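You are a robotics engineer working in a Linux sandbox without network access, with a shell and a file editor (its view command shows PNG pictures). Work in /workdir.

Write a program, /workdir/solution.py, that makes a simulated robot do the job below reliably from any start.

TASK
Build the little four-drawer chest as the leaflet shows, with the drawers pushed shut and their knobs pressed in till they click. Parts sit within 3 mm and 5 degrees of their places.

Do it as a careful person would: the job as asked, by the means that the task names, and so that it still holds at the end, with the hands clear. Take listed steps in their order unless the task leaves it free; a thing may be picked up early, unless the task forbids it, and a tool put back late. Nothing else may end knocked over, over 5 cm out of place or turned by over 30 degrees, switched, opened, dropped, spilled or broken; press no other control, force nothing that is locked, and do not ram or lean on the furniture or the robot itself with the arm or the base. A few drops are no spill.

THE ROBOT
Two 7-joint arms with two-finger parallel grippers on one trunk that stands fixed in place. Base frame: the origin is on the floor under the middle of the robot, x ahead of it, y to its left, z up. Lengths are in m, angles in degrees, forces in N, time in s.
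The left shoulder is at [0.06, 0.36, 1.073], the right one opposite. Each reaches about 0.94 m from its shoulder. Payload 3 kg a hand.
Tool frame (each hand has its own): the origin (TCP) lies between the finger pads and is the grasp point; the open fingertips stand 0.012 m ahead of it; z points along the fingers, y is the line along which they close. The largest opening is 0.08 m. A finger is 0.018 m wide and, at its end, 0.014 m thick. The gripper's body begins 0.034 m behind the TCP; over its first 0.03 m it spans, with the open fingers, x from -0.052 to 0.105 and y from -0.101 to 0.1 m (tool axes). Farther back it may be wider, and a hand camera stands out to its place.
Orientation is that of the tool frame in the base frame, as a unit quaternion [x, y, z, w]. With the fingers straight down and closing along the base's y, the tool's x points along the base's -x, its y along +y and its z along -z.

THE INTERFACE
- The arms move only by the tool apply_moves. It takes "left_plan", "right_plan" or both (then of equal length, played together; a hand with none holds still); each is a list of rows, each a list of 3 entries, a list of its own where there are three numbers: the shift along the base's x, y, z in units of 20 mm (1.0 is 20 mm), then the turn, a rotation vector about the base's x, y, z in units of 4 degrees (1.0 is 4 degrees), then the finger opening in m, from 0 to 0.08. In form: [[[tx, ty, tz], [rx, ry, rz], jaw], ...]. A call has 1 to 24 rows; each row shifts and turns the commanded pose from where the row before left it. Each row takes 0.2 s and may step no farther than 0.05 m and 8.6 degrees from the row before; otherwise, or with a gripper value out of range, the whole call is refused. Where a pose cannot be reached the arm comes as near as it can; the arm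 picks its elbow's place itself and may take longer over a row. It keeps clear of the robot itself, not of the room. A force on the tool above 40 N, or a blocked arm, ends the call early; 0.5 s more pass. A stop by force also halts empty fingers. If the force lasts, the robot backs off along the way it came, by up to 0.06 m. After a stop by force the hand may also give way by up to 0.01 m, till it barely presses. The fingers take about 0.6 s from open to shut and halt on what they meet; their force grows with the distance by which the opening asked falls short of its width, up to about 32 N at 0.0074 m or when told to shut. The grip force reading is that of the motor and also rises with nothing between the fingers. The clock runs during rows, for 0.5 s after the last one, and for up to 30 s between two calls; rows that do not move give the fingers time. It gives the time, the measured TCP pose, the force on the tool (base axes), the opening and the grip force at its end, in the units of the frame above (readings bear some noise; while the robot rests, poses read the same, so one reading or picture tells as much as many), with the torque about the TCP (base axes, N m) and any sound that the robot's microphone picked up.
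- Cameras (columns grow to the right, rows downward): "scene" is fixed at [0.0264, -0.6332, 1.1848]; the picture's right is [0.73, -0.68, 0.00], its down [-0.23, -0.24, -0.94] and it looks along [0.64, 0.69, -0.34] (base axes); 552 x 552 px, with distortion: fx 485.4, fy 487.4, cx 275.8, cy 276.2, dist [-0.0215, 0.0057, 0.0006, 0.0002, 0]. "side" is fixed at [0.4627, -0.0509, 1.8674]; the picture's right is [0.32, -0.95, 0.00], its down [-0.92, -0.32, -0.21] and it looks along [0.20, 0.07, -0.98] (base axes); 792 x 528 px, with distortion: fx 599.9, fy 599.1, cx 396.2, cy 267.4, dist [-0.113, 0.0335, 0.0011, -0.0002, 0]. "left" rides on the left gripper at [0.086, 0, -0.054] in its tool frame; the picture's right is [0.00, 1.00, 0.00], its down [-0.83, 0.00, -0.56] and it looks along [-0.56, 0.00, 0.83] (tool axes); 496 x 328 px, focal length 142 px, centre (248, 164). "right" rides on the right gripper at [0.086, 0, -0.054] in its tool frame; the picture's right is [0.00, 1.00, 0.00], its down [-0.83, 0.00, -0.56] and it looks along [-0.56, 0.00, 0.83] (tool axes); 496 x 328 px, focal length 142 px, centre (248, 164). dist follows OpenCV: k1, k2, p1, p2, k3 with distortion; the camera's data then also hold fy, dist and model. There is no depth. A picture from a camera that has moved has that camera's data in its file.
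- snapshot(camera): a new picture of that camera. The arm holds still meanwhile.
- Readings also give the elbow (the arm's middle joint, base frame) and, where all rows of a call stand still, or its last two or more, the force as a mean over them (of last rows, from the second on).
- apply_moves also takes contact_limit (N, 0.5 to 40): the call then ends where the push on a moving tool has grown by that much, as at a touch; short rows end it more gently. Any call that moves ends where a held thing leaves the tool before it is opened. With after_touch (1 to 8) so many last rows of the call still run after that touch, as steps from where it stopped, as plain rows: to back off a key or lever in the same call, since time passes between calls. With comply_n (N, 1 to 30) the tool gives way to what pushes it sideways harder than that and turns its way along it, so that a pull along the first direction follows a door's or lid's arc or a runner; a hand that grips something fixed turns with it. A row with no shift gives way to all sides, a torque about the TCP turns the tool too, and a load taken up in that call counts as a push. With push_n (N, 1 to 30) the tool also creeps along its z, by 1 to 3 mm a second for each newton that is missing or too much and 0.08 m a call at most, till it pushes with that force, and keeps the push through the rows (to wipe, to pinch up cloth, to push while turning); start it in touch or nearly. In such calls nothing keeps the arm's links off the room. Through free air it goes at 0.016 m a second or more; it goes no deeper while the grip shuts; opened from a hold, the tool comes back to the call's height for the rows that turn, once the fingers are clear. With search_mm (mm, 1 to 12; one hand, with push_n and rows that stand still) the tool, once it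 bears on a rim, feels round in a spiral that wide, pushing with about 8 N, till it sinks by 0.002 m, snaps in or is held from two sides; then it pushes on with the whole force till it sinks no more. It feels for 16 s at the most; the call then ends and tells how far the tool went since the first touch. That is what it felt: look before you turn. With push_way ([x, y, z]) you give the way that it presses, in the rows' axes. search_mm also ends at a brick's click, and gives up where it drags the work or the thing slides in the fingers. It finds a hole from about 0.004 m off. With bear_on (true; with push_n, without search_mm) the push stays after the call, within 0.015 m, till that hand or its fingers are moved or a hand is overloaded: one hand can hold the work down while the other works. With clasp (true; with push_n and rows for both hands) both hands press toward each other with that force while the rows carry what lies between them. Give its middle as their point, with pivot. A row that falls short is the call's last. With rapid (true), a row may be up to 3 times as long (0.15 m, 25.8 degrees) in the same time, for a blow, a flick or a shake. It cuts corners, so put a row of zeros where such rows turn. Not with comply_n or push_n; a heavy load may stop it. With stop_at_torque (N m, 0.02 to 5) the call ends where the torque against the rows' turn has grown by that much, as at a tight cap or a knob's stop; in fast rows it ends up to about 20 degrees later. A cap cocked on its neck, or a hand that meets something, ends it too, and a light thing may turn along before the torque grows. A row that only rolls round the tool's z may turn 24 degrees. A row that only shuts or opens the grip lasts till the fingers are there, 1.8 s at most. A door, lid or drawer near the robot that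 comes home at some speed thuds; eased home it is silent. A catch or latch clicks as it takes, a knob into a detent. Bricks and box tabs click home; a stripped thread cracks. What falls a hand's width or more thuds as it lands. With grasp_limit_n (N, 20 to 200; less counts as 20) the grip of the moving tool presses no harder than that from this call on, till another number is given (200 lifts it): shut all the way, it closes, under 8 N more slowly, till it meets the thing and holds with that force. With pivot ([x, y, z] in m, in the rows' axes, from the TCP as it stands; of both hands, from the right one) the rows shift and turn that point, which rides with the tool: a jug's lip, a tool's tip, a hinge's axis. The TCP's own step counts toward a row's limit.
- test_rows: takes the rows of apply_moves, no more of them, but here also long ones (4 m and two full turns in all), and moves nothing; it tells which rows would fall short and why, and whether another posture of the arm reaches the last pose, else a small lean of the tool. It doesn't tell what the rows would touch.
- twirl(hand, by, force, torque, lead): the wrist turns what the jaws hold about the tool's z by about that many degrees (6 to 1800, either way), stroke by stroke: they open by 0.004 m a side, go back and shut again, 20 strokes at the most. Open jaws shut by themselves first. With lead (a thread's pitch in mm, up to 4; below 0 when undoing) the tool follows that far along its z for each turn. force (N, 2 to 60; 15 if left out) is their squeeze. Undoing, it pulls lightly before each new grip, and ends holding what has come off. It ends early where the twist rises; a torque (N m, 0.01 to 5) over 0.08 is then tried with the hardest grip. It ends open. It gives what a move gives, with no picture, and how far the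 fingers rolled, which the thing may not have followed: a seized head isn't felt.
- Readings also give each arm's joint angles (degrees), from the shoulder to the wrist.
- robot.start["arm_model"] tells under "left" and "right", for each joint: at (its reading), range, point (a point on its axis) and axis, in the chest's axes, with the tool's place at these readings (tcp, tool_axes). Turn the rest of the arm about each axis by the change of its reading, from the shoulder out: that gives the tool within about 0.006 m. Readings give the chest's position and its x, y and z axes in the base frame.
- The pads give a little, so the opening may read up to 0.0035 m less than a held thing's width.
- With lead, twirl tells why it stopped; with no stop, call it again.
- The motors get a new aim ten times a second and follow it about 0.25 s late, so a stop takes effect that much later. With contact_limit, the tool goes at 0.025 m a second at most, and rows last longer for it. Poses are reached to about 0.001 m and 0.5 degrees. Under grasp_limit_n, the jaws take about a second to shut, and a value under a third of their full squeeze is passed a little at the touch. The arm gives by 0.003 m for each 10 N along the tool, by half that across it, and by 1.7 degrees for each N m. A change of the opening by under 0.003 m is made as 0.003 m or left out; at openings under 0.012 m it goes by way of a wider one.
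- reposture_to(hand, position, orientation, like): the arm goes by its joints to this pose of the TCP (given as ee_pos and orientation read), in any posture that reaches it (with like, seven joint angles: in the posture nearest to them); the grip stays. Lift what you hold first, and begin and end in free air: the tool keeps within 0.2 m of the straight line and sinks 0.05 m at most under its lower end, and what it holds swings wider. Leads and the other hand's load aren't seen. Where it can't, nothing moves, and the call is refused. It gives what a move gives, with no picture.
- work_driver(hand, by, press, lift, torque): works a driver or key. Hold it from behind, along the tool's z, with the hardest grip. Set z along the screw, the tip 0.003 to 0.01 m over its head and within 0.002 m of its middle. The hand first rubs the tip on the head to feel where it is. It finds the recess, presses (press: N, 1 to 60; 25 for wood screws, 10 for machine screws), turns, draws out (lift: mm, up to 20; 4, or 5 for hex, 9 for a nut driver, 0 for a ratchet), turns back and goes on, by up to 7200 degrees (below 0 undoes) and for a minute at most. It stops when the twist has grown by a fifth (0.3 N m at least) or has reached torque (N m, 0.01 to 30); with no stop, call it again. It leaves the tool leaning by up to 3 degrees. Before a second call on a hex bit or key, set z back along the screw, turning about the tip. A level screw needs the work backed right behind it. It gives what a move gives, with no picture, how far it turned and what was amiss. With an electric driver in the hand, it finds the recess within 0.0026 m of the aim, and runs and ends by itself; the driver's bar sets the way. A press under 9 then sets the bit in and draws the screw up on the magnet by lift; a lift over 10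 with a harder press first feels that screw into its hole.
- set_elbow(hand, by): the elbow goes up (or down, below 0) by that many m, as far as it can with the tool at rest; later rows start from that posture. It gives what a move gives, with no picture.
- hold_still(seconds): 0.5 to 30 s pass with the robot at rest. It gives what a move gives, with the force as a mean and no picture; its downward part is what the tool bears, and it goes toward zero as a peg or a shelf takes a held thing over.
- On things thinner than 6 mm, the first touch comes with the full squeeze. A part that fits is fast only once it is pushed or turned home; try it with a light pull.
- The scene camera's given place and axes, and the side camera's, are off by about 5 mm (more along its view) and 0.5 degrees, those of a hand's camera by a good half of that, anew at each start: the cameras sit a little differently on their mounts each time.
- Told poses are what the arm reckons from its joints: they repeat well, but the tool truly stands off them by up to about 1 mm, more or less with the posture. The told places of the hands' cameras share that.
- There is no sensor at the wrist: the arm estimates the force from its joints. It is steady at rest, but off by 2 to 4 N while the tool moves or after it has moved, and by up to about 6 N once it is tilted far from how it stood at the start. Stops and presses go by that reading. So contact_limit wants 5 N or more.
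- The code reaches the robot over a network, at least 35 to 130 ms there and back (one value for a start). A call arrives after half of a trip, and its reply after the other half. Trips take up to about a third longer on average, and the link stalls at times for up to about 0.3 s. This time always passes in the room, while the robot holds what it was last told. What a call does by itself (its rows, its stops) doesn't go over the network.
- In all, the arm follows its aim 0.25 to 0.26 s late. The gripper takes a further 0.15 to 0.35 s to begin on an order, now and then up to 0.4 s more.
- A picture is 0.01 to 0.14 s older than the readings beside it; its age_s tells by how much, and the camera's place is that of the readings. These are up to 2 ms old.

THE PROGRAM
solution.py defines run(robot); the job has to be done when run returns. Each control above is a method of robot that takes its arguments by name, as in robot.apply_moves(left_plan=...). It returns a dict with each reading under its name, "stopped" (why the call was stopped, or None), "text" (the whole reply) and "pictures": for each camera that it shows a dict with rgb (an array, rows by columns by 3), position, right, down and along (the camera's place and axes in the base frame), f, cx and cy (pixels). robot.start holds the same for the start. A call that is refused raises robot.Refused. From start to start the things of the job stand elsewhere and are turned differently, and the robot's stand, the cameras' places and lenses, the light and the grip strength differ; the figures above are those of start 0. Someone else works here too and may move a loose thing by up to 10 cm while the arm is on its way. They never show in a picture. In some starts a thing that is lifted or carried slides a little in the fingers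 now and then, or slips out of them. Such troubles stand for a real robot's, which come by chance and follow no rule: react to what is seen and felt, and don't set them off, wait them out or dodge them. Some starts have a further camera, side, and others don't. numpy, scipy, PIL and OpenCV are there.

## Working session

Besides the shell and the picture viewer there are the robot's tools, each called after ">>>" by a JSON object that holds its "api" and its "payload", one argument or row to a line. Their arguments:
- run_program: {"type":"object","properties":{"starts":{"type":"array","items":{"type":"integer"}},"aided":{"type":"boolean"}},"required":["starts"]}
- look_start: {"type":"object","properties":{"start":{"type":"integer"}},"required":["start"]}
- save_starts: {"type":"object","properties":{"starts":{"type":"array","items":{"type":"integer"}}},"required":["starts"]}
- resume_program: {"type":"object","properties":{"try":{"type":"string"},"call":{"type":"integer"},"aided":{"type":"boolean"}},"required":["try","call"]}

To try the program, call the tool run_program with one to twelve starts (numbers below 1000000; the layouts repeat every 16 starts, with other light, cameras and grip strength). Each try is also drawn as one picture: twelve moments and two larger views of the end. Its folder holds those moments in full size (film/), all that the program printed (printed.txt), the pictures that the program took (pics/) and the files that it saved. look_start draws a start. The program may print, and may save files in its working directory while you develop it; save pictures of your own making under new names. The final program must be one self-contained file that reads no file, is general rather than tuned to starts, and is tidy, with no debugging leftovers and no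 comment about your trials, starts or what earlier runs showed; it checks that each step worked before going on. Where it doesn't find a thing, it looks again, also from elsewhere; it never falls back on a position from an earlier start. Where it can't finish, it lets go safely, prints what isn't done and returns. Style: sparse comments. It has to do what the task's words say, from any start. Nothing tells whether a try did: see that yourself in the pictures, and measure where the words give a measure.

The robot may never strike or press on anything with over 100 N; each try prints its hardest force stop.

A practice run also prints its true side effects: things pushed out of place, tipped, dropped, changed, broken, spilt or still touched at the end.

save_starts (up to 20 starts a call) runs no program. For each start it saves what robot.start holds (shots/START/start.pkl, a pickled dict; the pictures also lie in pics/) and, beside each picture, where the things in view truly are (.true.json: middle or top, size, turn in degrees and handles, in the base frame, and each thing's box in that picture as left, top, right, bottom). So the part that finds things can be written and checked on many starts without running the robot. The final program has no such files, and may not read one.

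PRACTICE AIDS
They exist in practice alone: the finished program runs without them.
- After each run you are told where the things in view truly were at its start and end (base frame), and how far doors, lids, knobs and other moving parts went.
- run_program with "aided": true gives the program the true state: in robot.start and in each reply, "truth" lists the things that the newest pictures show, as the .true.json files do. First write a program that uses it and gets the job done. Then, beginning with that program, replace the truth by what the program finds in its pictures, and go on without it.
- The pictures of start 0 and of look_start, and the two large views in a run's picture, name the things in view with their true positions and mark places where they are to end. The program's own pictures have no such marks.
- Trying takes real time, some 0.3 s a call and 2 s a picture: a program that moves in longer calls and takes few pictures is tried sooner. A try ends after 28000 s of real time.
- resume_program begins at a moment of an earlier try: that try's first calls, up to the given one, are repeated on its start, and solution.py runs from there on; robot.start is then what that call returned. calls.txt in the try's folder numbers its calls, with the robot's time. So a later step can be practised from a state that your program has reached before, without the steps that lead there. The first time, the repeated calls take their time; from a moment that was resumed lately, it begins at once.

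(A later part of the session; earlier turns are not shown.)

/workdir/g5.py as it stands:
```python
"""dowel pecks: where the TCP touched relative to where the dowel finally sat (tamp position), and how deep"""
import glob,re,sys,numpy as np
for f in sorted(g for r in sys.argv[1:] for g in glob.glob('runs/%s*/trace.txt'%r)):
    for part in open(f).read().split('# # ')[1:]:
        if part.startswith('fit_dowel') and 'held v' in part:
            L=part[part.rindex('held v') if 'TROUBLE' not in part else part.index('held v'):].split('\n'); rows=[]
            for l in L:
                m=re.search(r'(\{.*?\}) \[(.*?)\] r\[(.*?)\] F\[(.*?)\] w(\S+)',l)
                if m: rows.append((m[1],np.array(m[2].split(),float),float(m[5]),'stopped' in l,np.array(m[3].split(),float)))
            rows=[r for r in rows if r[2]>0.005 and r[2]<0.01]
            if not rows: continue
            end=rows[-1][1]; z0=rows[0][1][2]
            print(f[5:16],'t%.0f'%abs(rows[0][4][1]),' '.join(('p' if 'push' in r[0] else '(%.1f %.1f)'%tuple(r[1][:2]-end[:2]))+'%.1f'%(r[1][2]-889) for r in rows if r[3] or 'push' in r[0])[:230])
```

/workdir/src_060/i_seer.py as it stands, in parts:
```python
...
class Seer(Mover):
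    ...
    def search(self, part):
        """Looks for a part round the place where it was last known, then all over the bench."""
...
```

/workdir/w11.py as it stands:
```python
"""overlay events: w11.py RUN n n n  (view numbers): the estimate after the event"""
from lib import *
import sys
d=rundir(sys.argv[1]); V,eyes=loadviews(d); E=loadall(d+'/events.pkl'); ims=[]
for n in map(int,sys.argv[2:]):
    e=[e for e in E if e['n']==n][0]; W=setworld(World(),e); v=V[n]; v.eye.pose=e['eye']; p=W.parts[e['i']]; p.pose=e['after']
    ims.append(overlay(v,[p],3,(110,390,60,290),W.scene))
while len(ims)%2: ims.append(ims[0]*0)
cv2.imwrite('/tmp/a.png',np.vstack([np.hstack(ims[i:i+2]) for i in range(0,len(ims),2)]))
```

>>> {"api": "run_program", "payload": {
  "starts": [67,68,69,70,73,74],
  "aided": true
}}

```text
start 67: the program ran to its end; ended at 931 s after 665 calls; force stops 0; side effects: none; picture: runs/060_start67/film.png
truly, at the start (base frame, m): chest plinth middle [0.875, 0.051, 0.751], turned -179.0 degrees; left side panel middle [0.688, 0.412, 0.801], turned -90.0 degrees; right side panel middle [0.688, 0.288, 0.801], turned -90.0 degrees; middle panel middle [0.685, 0.35, 0.801], turned -90.0 degrees; back panel middle [0.7, 0.21, 0.797], turned 0.0 degrees; dowel middle [0.785, 0.235, 0.764], turned 38.0 degrees; dowel middle [0.724, 0.146, 0.755], turned 115.0 degrees; chest top middle [0.833, 0.362, 0.768], turned 88.0 degrees; small drawer middle [0.832, -0.121, 0.771], turned -90.0 degrees; small drawer middle [0.832, -0.194, 0.771], turned -90.0 degrees; small drawer middle [0.832, -0.267, 0.771], turned -90.0 degrees; small drawer middle [0.832, -0.34, 0.771], turned -90.0 degrees; drawer knob middle [0.706, -0.12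, 0.758], turned -90.0 degrees; drawer knob middle [0.706, -0.193, 0.758], turned -90.0 degrees; drawer knob middle [0.706, -0.266, 0.758], turned -90.0 degrees; drawer knob middle [0.706, -0.339, 0.758], turned -90.0 degrees
truly, at the end (base frame, m): chest plinth middle [0.734, 0.061, 0.751], turned -92.0 degrees; left side panel middle [0.739, 0.125, 0.806], turned -92.0 degrees; right side panel middle [0.734, -0.003, 0.806], turned -92.0 degrees; middle panel middle [0.73, 0.061, 0.806], turned -92.0 degrees; back panel middle [0.781, 0.06, 0.81], turned -92.0 degrees; dowel middle [0.731, -0.006, 0.859], turned -81.0 degrees; dowel middle [0.736, 0.128, 0.859], turned 115.0 degrees; chest top middle [0.734, 0.061, 0.877], turned 88.0 degrees; small drawer middle [0.73, 0.028, 0.835], turned -92.0 degrees; small drawer middle [0.733, 0.095, 0.784], turned -92.0 degrees; small drawer middle [0.73, 0.028, 0.784], turned -92.0 degrees; small drawer middle [0.733, 0.095, 0.835], turned -92.0 degrees; drawer knob middle [0.68, 0.097, 0.784], turned -92.0 degrees; drawer knob middle [0.678, 0.03, 0.784], turned -92.0 degrees; drawer knob middle [0.677, 0.029, 0.835], turned -92.0 degrees; drawer knob middle [0.68, 0.097, 0.835], turned -92.0 degrees
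_be16 ey70 g_p186 pan220 pan251 pan282 pan315 dow383 dow452 top482 dra532 540 dra576 584 dra688 696 dra787 795 kno822 kno848 kno875 kno911

start 68: the program ran to its end; ended at 1038 s after 957 calls; force stops 1, the hardest at 54 N; side effects: none; picture: runs/060_start68/film.png
truly, at the start (base frame, m): chest plinth middle [0.758, -0.007, 0.751], turned 84.0 degrees; left side panel middle [0.634, 0.356, 0.801], turned -89.0 degrees; right side panel middle [0.635, 0.232, 0.801], turned -89.0 degrees; middle panel middle [0.632, 0.294, 0.801], turned -89.0 degrees; back panel middle [0.648, 0.154, 0.797], turned 1.0 degrees; dowel middle [0.642, 0.033, 0.755], turned -110.0 degrees; dowel middle [0.752, 0.129, 0.764], turned -27.0 degrees; chest top middle [0.796, 0.301, 0.768], turned -89.0 degrees; small drawer middle [0.782, -0.171, 0.771], turned -90.0 degrees; small drawer middle [0.782, -0.244, 0.771], turned -90.0 degrees; small drawer middle [0.782, -0.317, 0.771], turned -90.0 degrees; small drawer middle [0.782, -0.39, 0.771], turned -90.0 degrees; drawer knob middle [0.656, -0.17, 0.758], turned -90.0 degrees; drawer knob middle [0.656, -0.243, 0.758], turned -90.0 degrees; drawer knob middle [0.656, -0.316, 0.758], turned -90.0 degrees; drawer knob middle [0.656, -0.389, 0.758], turned -90.0 degrees
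truly, at the end (base frame, m): chest plinth middle [0.681, 0.022, 0.751], turned -88.0 degrees; left side panel middle [0.682, 0.086, 0.806], turned -88.0 degrees; right side panel middle [0.686, -0.042, 0.806], turned -88.0 degrees; middle panel middle [0.677, 0.021, 0.806], turned -88.0 degrees; back panel middle [0.731, 0.005, 0.828], turned 103.0 degrees; dowel middle [0.679, 0.089, 0.859], turned 75.0 degrees; dowel middle [0.752, 0.13, 0.764], turned -27.0 degrees; chest top middle [0.796, 0.302, 0.768], turned -89.0 degrees; small drawer middle [0.782, -0.171, 0.771], turned -90.0 degrees; small drawer middle [0.782, -0.244, 0.771], turned -90.0 degrees; small drawer middle [0.782, -0.317, 0.771], turned -90.0 degrees; small drawer middle [0.782, -0.39, 0.771], turned -90.0 degrees; drawer knob middle [0.656, -0.17, 0.758], turned -90.0 degrees; drawer knob middle [0.656, -0.243, 0.758], turned -90.0 degrees; drawer knob middle [0.656, -0.316, 0.758], turned -90.0 degrees; drawer knob middle [0.656, -0.389, 0.758], turned -90.0 degrees
_be15 ey209 g_p274 pan312 pan344 pan377 The back panel stands 36 mm proud of its place.
pan431 dow509 trouble: no way to take a dowel
trouble: no way to take a dowel
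trouble: no way to take a dowel
trouble: the dowel was not found
trouble: no way to take a dowel
Not finished: no way to take a dowel - not fitted: dowel, top, drawer, drawer, drawer, drawer, knob, knob, knob, knob

start 69: the program ran to its end; ended at 1133 s after 769 calls; force stops 0; side effects: none; picture: runs/060_start69/film.png
truly, at the start (base frame, m): chest plinth middle [0.808, 0.084, 0.751], turned 84.0 degrees; left side panel middle [0.627, 0.455, 0.801], turned -92.0 degrees; right side panel middle [0.623, 0.331, 0.801], turned -92.0 degrees; middle panel middle [0.622, 0.393, 0.801], turned -92.0 degrees; back panel middle [0.632, 0.252, 0.797], turned -2.0 degrees; dowel middle [0.626, 0.1, 0.755], turned -5.0 degrees; dowel middle [0.638, 0.125, 0.755], turned -8.0 degrees; chest top middle [0.824, 0.4, 0.768], turned 60.0 degrees; small drawer middle [0.782, -0.071, 0.771], turned -90.0 degrees; small drawer middle [0.782, -0.144, 0.771], turned -90.0 degrees; small drawer middle [0.782, -0.217, 0.771], turned -90.0 degrees; small drawer middle [0.782, -0.29, 0.771], turned -90.0 degrees; drawer knob middle [0.656, -0.07, 0.758], turned -90.0 degrees; drawer knob middle [0.656, -0.143, 0.758], turned -90.0 degrees; drawer knob middle [0.656, -0.216, 0.758], turned -90.0 degrees; drawer knob middle [0.656, -0.289, 0.758], turned -90.0 degrees
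truly, at the end (base frame, m): chest plinth middle [0.686, 0.108, 0.751], turned -90.0 degrees; left side panel middle [0.689, 0.172, 0.806], turned -90.0 degrees; right side panel middle [0.689, 0.044, 0.806], turned -90.0 degrees; middle panel middle [0.683, 0.108, 0.806], turned -90.0 degrees; back panel middle [0.733, 0.108, 0.81], turned -90.0 degrees; dowel middle [0.686, 0.175, 0.859], turned 169.0 degrees; chest top middle [0.686, 0.108, 0.877], turned 90.0 degrees; small drawer middle [0.684, 0.074, 0.835], turned -90.0 degrees; small drawer middle [0.684, 0.142, 0.784], turned -90.0 degrees; small drawer middle [0.684, 0.074, 0.784], turned -90.0 degrees; small drawer middle [0.684, 0.142, 0.835], turned -90.0 degrees; drawer knob middle [0.631, 0.142, 0.835], turned -90.0 degrees; drawer knob middle [0.631, 0.142, 0.784], turned -90.0 degrees; drawer knob middle [0.631, 0.074, 0.784], turned -90.0 degrees; drawer knob middle [0.631, 0.074, 0.835], turned -90.0 degrees
_be17 ey72 g_p212 pan246 pan277 pan310 pan341 dow447 dow515 top548 dra599 608 trouble: the drawer slipped out of the fingers
dra718 726 dra766 774 dra869 877 kno904 kno980 kno1020 kno1113

start 70: the program ran to its end; ended at 871 s after 625 calls; force stops 0; side effects: none; picture: runs/060_start70/film.png
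truly, at the start (base frame, m): chest plinth middle [0.777, 0.035, 0.751], turned -88.0 degrees; left side panel middle [0.638, 0.412, 0.801], turned -90.0 degrees; right side panel middle [0.638, 0.288, 0.801], turned -90.0 degrees; middle panel middle [0.635, 0.35, 0.801], turned -90.0 degrees; back panel middle [0.65, 0.21, 0.797], turned 0.0 degrees; dowel middle [0.822, 0.157, 0.755], turned 92.0 degrees; dowel middle [0.741, 0.236, 0.764], turned -79.0 degrees; chest top middle [0.824, 0.368, 0.768], turned -4.0 degrees; small drawer middle [0.777, -0.12, 0.771], turned -88.0 degrees; small drawer middle [0.779, -0.193, 0.771], turned -88.0 degrees; small drawer middle [0.781, -0.266, 0.771], turned -88.0 degrees; small drawer middle [0.783, -0.339, 0.771], turned -88.0 degrees; drawer knob middle [0.651, -0.123, 0.758], turned -88.0 degrees; drawer knob middle [0.653, -0.196, 0.758], turned -88.0 degrees; drawer knob middle [0.655, -0.269, 0.758], turned -88.0 degrees; drawer knob middle [0.657, -0.342, 0.758], turned -88.0 degrees
truly, at the end (base frame, m): chest plinth middle [0.688, 0.067, 0.751], turned -91.0 degrees; left side panel middle [0.692, 0.132, 0.806], turned -91.0 degrees; right side panel middle [0.69, 0.003, 0.806], turned -91.0 degrees; middle panel middle [0.685, 0.067, 0.806], turned -91.0 degrees; back panel middle [0.735, 0.066, 0.81], turned -91.0 degrees; dowel middle [0.687, 0.0, 0.859], turned 3.0 degrees; dowel middle [0.689, 0.134, 0.859], turned -171.0 degrees; chest top middle [0.688, 0.067, 0.877], turned -91.0 degrees; small drawer middle [0.685, 0.033, 0.835], turned -91.0 degrees; small drawer middle [0.686, 0.101, 0.784], turned -91.0 degrees; small drawer middle [0.685, 0.033, 0.784], turned -91.0 degrees; small drawer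 middle [0.686, 0.101, 0.835], turned -91.0 degrees; drawer knob middle [0.633, 0.102, 0.784], turned -91.0 degrees; drawer knob middle [0.632, 0.034, 0.784], turned -91.0 degrees; drawer knob middle [0.632, 0.034, 0.835], turned -91.0 degrees; drawer knob middle [0.634, 0.102, 0.835], turned -91.0 degrees
_be16 ey69 g_p123 pan156 pan200 pan232 pan263 dow334 dow397 top429 dra477 485 dra521 529 dra566 576 dra666 674 kno700 kno726 kno763 kno852

start 73: the program ran to its end; ended at 909 s after 674 calls; force stops 0; side effects: none; picture: runs/060_start73/film.png
truly, at the start (base frame, m): chest plinth middle [0.828, 0.005, 0.751], turned 176.0 degrees; left side panel middle [0.695, 0.41, 0.801], turned -91.0 degrees; right side panel middle [0.693, 0.286, 0.801], turned -91.0 degrees; middle panel middle [0.691, 0.348, 0.801], turned -91.0 degrees; back panel middle [0.704, 0.208, 0.797], turned -1.0 degrees; dowel middle [0.79, 0.194, 0.764], turned 100.0 degrees; dowel middle [0.697, 0.024, 0.755], turned 153.0 degrees; chest top middle [0.864, 0.335, 0.768], turned -64.0 degrees; small drawer middle [0.832, -0.121, 0.771], turned -90.0 degrees; small drawer middle [0.832, -0.194, 0.771], turned -90.0 degrees; small drawer middle [0.832, -0.267, 0.771], turned -90.0 degrees; small drawer middle [0.832, -0.34, 0.771], turned -90.0 degrees; drawer knob middle [0.706, -0.12, 0.758], turned -90.0 degrees; drawer knob middle [0.706, -0.193, 0.758], turned -90.0 degrees; drawer knob middle [0.706, -0.266, 0.758], turned -90.0 degrees; drawer knob middle [0.706, -0.339, 0.758], turned -90.0 degrees
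truly, at the end (base frame, m): chest plinth middle [0.735, 0.066, 0.751], turned -90.0 degrees; left side panel middle [0.738, 0.13, 0.806], turned -90.0 degrees; right side panel middle [0.738, 0.001, 0.806], turned -90.0 degrees; middle panel middle [0.732, 0.065, 0.806], turned -90.0 degrees; back panel middle [0.782, 0.066, 0.81], turned -90.0 degrees; dowel middle [0.735, -0.002, 0.859], turned 79.0 degrees; dowel middle [0.734, 0.133, 0.859], turned -32.0 degrees; chest top middle [0.734, 0.065, 0.877], turned 91.0 degrees; small drawer middle [0.733, 0.032, 0.835], turned -90.0 degrees; small drawer middle [0.732, 0.099, 0.784], turned -90.0 degrees; small drawer middle [0.733, 0.032, 0.784], turned -90.0 degrees; small drawer middle [0.733, 0.1, 0.835], turned -90.0 degrees; drawer knob middle [0.68, 0.099, 0.784], turned -90.0 degrees; drawer knob middle [0.68, 0.031, 0.784], turned -90.0 degrees; drawer knob middle [0.68, 0.032, 0.835], turned -90.0 degrees; drawer knob middle [0.68, 0.1, 0.835], turned -90.0 degrees
_be16 ey68 g_p183 pan225 pan266 pan297 pan326 dow374 dow489 top521 dra577 585 dra619 626 dra660 667 trouble: the drawer slipped out of the fingers
dra770 778 kno803 kno827 kno853 kno890

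start 74: the program ran to its end; ended at 921 s after 675 calls; force stops 0; side effects: none; picture: runs/060_start74/film.png
truly, at the start (base frame, m): chest plinth middle [0.716, 0.089, 0.751], turned -8.0 degrees; left side panel middle [0.638, 0.462, 0.801], turned -90.0 degrees; right side panel middle [0.638, 0.338, 0.801], turned -90.0 degrees; middle panel middle [0.635, 0.4, 0.801], turned -90.0 degrees; back panel middle [0.65, 0.26, 0.797], turned 0.0 degrees; dowel middle [0.628, 0.207, 0.755], turned 138.0 degrees; dowel middle [0.733, 0.267, 0.764], turned 92.0 degrees; chest top middle [0.823, 0.345, 0.768], turned -179.0 degrees; small drawer middle [0.782, -0.071, 0.771], turned -90.0 degrees; small drawer middle [0.782, -0.144, 0.771], turned -90.0 degrees; small drawer middle [0.782, -0.217, 0.771], turned -90.0 degrees; small drawer middle [0.782, -0.29, 0.771], turned -90.0 degrees; drawer knob middle [0.656, -0.07, 0.758], turned -90.0 degrees; drawer knob middle [0.656, -0.143, 0.758], turned -90.0 degrees; drawer knob middle [0.656, -0.216, 0.758], turned -90.0 degrees; drawer knob middle [0.656, -0.289, 0.758], turned -90.0 degrees
truly, at the end (base frame, m): chest plinth middle [0.69, 0.112, 0.751], turned -92.0 degrees; left side panel middle [0.695, 0.176, 0.806], turned -92.0 degrees; right side panel middle [0.691, 0.048, 0.806], turned -92.0 degrees; middle panel middle [0.687, 0.111, 0.806], turned -92.0 degrees; back panel middle [0.737, 0.111, 0.81], turned -92.0 degrees; dowel middle [0.692, 0.179, 0.859], turned 144.0 degrees; dowel middle [0.688, 0.045, 0.859], turned 87.0 degrees; chest top middle [0.689, 0.112, 0.877], turned -92.0 degrees; small drawer middle [0.686, 0.078, 0.835], turned -92.0 degrees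; small drawer middle [0.689, 0.146, 0.784], turned -92.0 degrees; small drawer middle [0.687, 0.078, 0.784], turned -92.0 degrees; small drawer middle [0.689, 0.146, 0.835], turned -92.0 degrees; drawer knob middle [0.636, 0.147, 0.784], turned -92.0 degrees; drawer knob middle [0.634, 0.08, 0.784], turned -92.0 degrees; drawer knob middle [0.634, 0.08, 0.835], turned -92.0 degrees; drawer knob middle [0.636, 0.148, 0.835], turned -92.0 degrees
_be16 ey70 trouble: the plinth is not where it was
g_p184 pan222 pan265 pan297 pan327 dow374 dow489 top519 dra568 576 dra612 620 dra663 671 dra772 780 kno807 kno835 kno862 kno902
```

```bash
cd /workdir; python3 tv.py 060_start68 377 432 | cut -c1-150
```

```text
#S v61 back m0.79 [647.8 154.7 747.8] r[0.7] T[0.2 -0.7 1.4]
#S v62 back m0.69 [654.9 154.7 747.9] r[0.5] T[-6.9 -0.7 1.4]
#S v63 back m0.81 [654.5 154.6 747.8] r[0.7] T[-6.5 -0.6 1.4]
384.9 l n7 {cl: 6} [620.4 154.1 835.7] r[-179.9 0.2 -179.3] F[-2 -0.9 -0.3] w220 
#H v64 back m0.88 off [2 0 1.8] r[0 -2.9 -0] T[-0.2 5 -0.7]
#S v64 plinth m0.96 [677 17.8 738.9] r[-89] T[-0 -0.8 1.1]
#H v65 back m0.87 off [1.8 0.1 1.9] r[0.1 -2.8 -0] T[-0.2 5.6 -1]
#S v65 plinth m0.97 [676.9 17.7 738.9] r[-88.9] T[0.1 -0.7 1.1]
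396.5 l n2 {cl: 6} [723.4 49.8 947.2] r[180 -2.9 91] F[-0.9 -0.8 -0.5] w059 
397.6 l n5 {cl: 6} [723.9 49.6 942.4] r[180 -2.9 91] F[-0.4 0.1 -0.5] w059 TOUCH3
398.8 l n3 {p: 9} [723.7 49.8 941.1] r[179.7 -3.3 91] F[-1 -0.6 7.9] w059 
399.5 l n1 [723.8 50 945.7] r[179.8 -2.8 91] F[-0.1 -0.5 -2] w059 
400.3 l n1 {cl: 6} [723.3 52.5 944.5] r[179.8 -2.8 91] F[-0.5 -0.1 -1.6] w059 
401.4 l n5 {cl: 6} [723.3 52.1 941.4] r[179.7 -2.8 91] F[0.6 0.7 -1.7] w059 TOUCH3
402.5 l n3 {p: 9} [723.5 51.2 939.2] r[179.7 -3.2 91.1] F[-0.1 1.2 5.5] w059 
403.3 l n1 [722.7 52 943.9] r[-179.9 -2.9 91.1] F[0.3 0.4 -3.1] w059 
404.0 l n1 {cl: 6} [724.7 48.1 942.6] r[-179.9 -2.9 91.1] F[0.4 0 -1.5] w059 
405.1 l n4 {cl: 6} [724.3 47.9 939.3] r[-179.9 -2.9 91.1] F[-0.4 -0.8 -0.8] w059 TOUCH3
406.2 l n3 {p: 9} [724.3 48.2 937.2] r[-180 -3.3 91.2] F[-0.9 -0.9 5.6] w059 
409.2 l n19 {cl: 12} [724.5 40.4 896.1] r[179.7 -3 91.1] F[-0.3 -3 -0.5] w059 TOUCH12
410.3 l n3 {p: 12} [724.5 40.5 890] r[179.5 -3.7 91.2] F[-1.2 -3.8 6.9] w059 
417.4 l n3 [723.8 17.5 905.8] r[179.8 -0.1 91.1] F[-1.3 0 0.5] w101 stopped in row 3 (left hand): the force on the tool passed its limit at 54 N (the 
418.2 l n1 [724.8 18 905.7] r[179.8 -0.2 91.1] F[-0.6 -0.4 -1.1] w000 
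419.2 l n8 {cl: 6} [725 18.3 905.7] r[179.8 -0.2 91.1] F[-0.7 0.5 1.4] w000 TOUCH2
420.8 l n5 {p: 12} [726.3 18.3 905.7] r[179.4 0 91.1] F[-0.7 0.1 11] w000 
422.9 l n8 {p: 30, bear_on: True} [728.8 17.9 905.3] r[178.3 0.3 91.1] F[-0.1 3.1 29.8] w003 
429.5 l hold_ n0 {seconds: 6} [728.7 17.7 905.3] r[178.3 0.3 91.1] F[-0.3 2.9 29.7] w003 
#S v66 plinth m0.89 [680.1 22 739.1] r[-87.4] T[-1.1 -1 0.9]
# # fit_dowel
```

```bash
cd /workdir; python3 g5.py 060 | cut -c1-160; grep -c leant runs/060*/trace.txt
```

```text
060_start67 t0 (0.2 -0.1)-8.3 p-8.4 p-13.7
060_start67 t0 (-0.8 0.7)-12.4 p-14.1 p-17.6
060_start68 t0 (1.0 -3.3)-10.7 p-10.7 p-16.4
060_start69 t0 (0.5 -0.5)-12.3 p-12.2 p-17.6
060_start69 t0 (2.4 -0.2)-9.6 p-9.7 p-16.0
060_start70 t0 (0.3 1.4)-11.0 p-11.0 p-18.0
060_start70 t20 (0.2 0.1)-13.8 p-15.4
060_start73 t0 (1.5 0.5)-10.0 p-10.6 p-19.0
060_start73 t0 (-0.2 1.6)-12.3 p-14.4 p-17.6
060_start74 t0 (0.0 -0.2)-10.1 p-10.7 p-18.9
060_start74 t0 (-1.7 -0.4)-11.2 p-11.3 p-16.9
runs/060_start67/trace.txt:0
runs/060_start68/trace.txt:0
runs/060_start69/trace.txt:0
runs/060_start70/trace.txt:0
runs/060_start73/trace.txt:0
runs/060_start74/trace.txt:0
```

```bash
cd /workdir; export OMP_NUM_THREADS=1; sed -i 's/(110,390,60,290)/(110,390,40,290)/' w11.py; python3 w11.py 060_start68 61 62 63 65
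```

```text
(no output)
```

View /tmp/a.png

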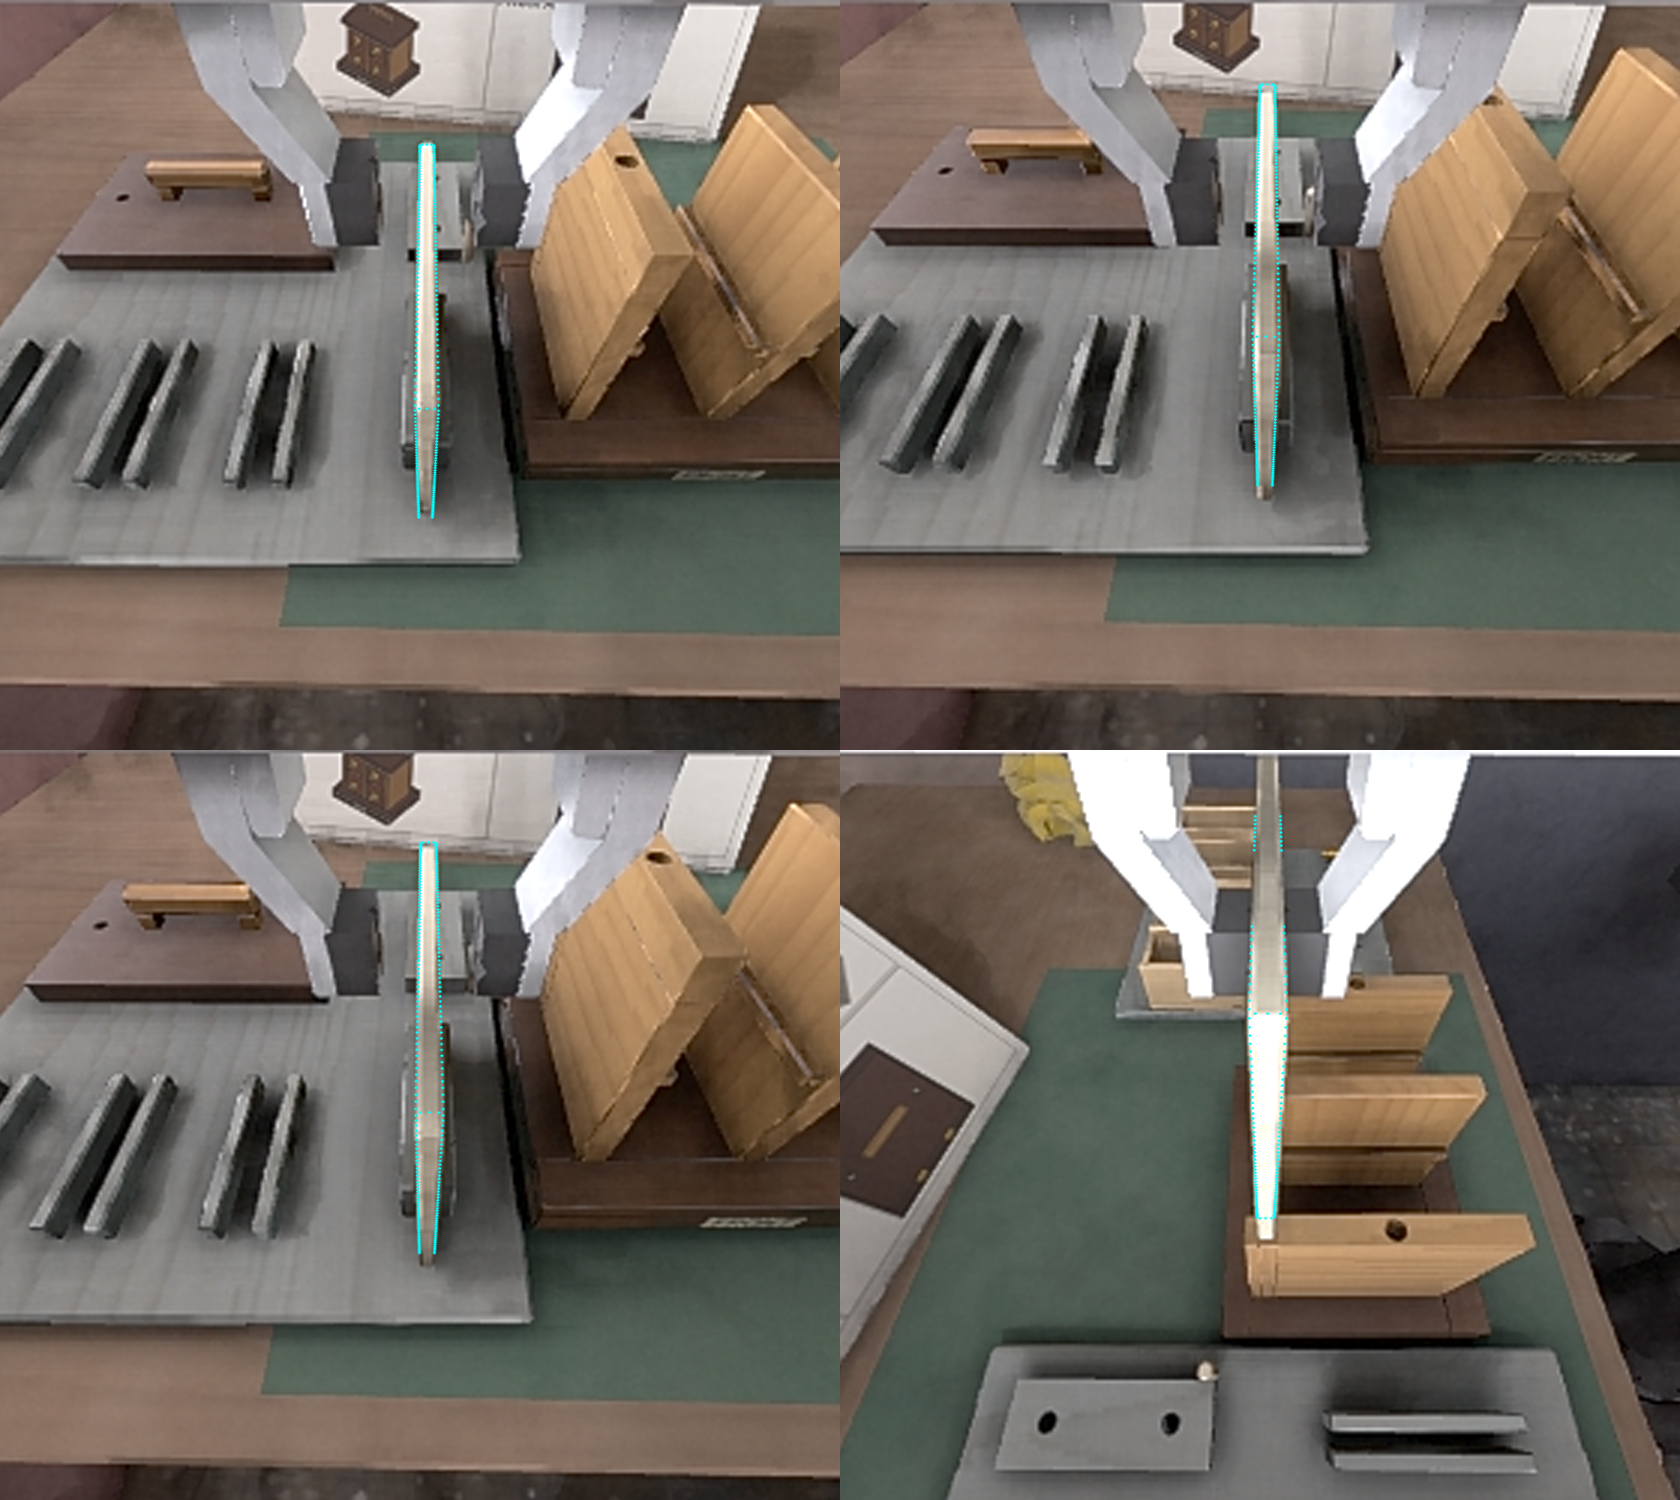

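```bash
cd /workdir; cat > g6.py <<'E'
"""back panel: sight errors, held errors, pecks"""
import glob,re,sys,numpy as np
for f in sorted(g for r in sys.argv[1:] for g in glob.glob('runs/%s*/trace.txt'%r)):
    for part in open(f).read().split('# # ')[1:]:
        if part.startswith('fit_panel') and 'back panel' in part:
            S=re.findall(r'sight v\d+ back panel m(\S+).*TRUE\[(.*?)\]',part); H=re.findall(r'held v\d+ back panel m(\S+) off \[(.*?)\] r\[(.*?)\].*TRUE\[(.*?)\]',part)
            if not H: continue
            L=part[part.index('held v'):].split('\n'); rows=[]
            for l in L:
                m=re.search(r'(\{.*?\}) \[(.*?)\]',l)
                if m and ('stopped' in l or 'push' in m[1]): rows.append(('p' if 'push' in m[1] else 't')+'%.0f'%(float(m[2].split()[2])-849.5))
            print(f[5:16],'S',' '.join('%.1f'%np.abs(np.array(t.split(),float)[:2]).max() for m,t in S),'H',[float(v) for v in H[-1][1].split()][::2],H[-1][2].split()[1],'e%.1f'%np.abs(np.array(H[-1][3].split(),float)[:2]).max(),' '.join(rows)[:70])
E
python3 g6.py 040 043 044 045 046 051 060
```

```text
040_start33 S 1.8 1.4 H [-1.3, 0.2] 0.4 e0.6 t-0 p-0
040_start42 S 0.9 1.3 H [1.5, -0.1] -0.2 e0.8 p0
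040_start44 S 0.9 0.8 H [0.5, 1.2] 0.1 e0.4 p-0
043_start34 S 0.7 0.8 H [-0.3, 0.5] 0.1 e0.1 p-1
043_start43 S 0.3 0.8 H [1.0, 1.0] -0. e0.3 p-1
043_start49 S 1.2 1.3 H [0.5, 0.1] -0.4 e0.7 p-1
043_start58 S 1.1 0.9 H [-2.6, 4.2] -0.6 e2.0 t0 p-1 p20
044_start37 S 1.0 0.9 H [1.7, 1.5] -0.4 e1.1 p0
044_start39 S 1.5 1.4 H [0.0, -0.8] -0.5 e1.5 p6 p21
044_start46 S 2.0 4.9 5.6 H [-6.6, -3.2] 0.5 e0.4 p5
044_start65 S 0.8 1.3 H [2.1, 1.2] -3. e1.5 t1 p-1
045_start48 S 0.5 2.3 2.1 H [-1.2, -0.5] 0.7 e1.7 p-1
045_start51 S 1.4 1.1 H [1.3, -0.1] -0.5 e0.8 p-1
045_start52 S 1.6 2.2 H [-1.5, -0.7] 0.5 e1.3 p-1
045_start62 S 2.1 2.2 H [-1.2, 0.1] 0.3 e1.3 t-1 p-1
046_start55 S 1.0 1.8 H [-0.9, -0.0] 0.3 e0.2 p-0
046_start56 S 6.6 6.4 H [-7.0, -0.6] 0.5 e0.8 p-1
046_start57 S 1.2 1.2 H [1.3, -0.4] -0.6 e0.6 p0
046_start61 S 1.0 0.8 H [0.9, 0.7] -0.5 e1.1 p-2
051_start66 S 1.4 1.1 H [1.4, 0.2] -0.6 e1.0 p-2
051_start67 S 1.0 1.1 H [1.0, -0.5] -0.6 e0.5 p1
051_start68 S 0.8 0.7 H [-0.1, 0.3] 0.3 e0.2 p-2
051_start69 S 0.4 0.8 H [0.3, 0.5] 0.3 e1.0 p-1
051_start70 S 0.9 1.5 H [-1.3, 0.0] 0.4 e0.8 p-0
051_start72 S 1.5 1.7 H [1.8, 1.2] -0.1 e1.2 p0
060_start67 S 1.1 0.9 H [1.2, -0.2] -0.5 e1.0 p0
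060_start68 S 0.7 6.9 6.5 H [1.8, 1.9] -2.8 e5.6 t93 p92 t92 p90 t90 p88 t47 p40 t56 p56 p56
060_start69 S 0.7 0.5 H [0.1, 0.2] 0.3 e0.7 p-0
060_start70 S 0.3 0.4 H [-0.5, -0.2] 0.3 e1.1 p0
060_start73 S 1.2 1.0 H [-0.1, 0.8] 0.4 e0.1 p-1
060_start74 S 1.4 1.5 H [0.2, 1.0] 0.1 e0.8 p-1
```

```bash
cd /workdir && ls && wc -l src/*
```

```text
build.py
collect1.py
devlib.py
dv.py
e1.py
e2.py
e3.py
e4.py
e5.py
e6.py
e7.py
e8.py
ed.py
f1.py
f10.py
f11.py
f2.py
f3.py
f4.py
f5.py
f6.py
f7.py
f8.py
f9.py
fl.py
g1.py
g2.py
g3.py
g4.py
g5.py
g6.py
h1.py
h2.py
lib.py
m1.py
mall.sh
mk.sh
mock.py
mont.py
msweep.py
mv.py
pics
q1.py
q10.py
q11.py
q12.py
q13.py
q14.py
q15.py
q16.py
q2.py
q3.py
q4.py
q5.py
q6.py
q7.py
q8.py
q9.py
r1.py
r2.py
r3.py
r4.py
r5.py
rlib.py
runs
shots
solution.py
src
src_030
src_040
src_043
src_044
src_045
src_046
src_047
src_051
src_060
start0
t1.py
t10.py
t11.py
t12.py
t13.py
t2.py
t3.py
t4.py
t5.py
t6.py
t7.py
t8.py
t9.py
tab.py
tab2.py
tv.py
u1.py
u10.py
u11.py
u12.py
u13.py
u14.py
u15.py
u2.py
u3.py
u4.py
u5.py
u6.py
u7.py
u8.py
u9.py
v
w1.py
w10.py
w11.py
w12.py
w2.py
w3.py
w4.py
w5.py
w6.py
w7.py
w8.py
w9.py
way.pkl
x0.py
x1.py
x2.py
x3.py
x4.py
    81 src/a_base.py
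   132 src/b_shapes.py
    27 src/c_parts.py
   271 src/d_vision.py
   186 src/d_visionb.py
    52 src/e_kin.py
   195 src/f_arm.py
   272 src/g_world.py
   208 src/h_mover.py
   124 src/i_seer.py
   384 src/j_handler.py
   374 src/k_job.py
  2306 total
```

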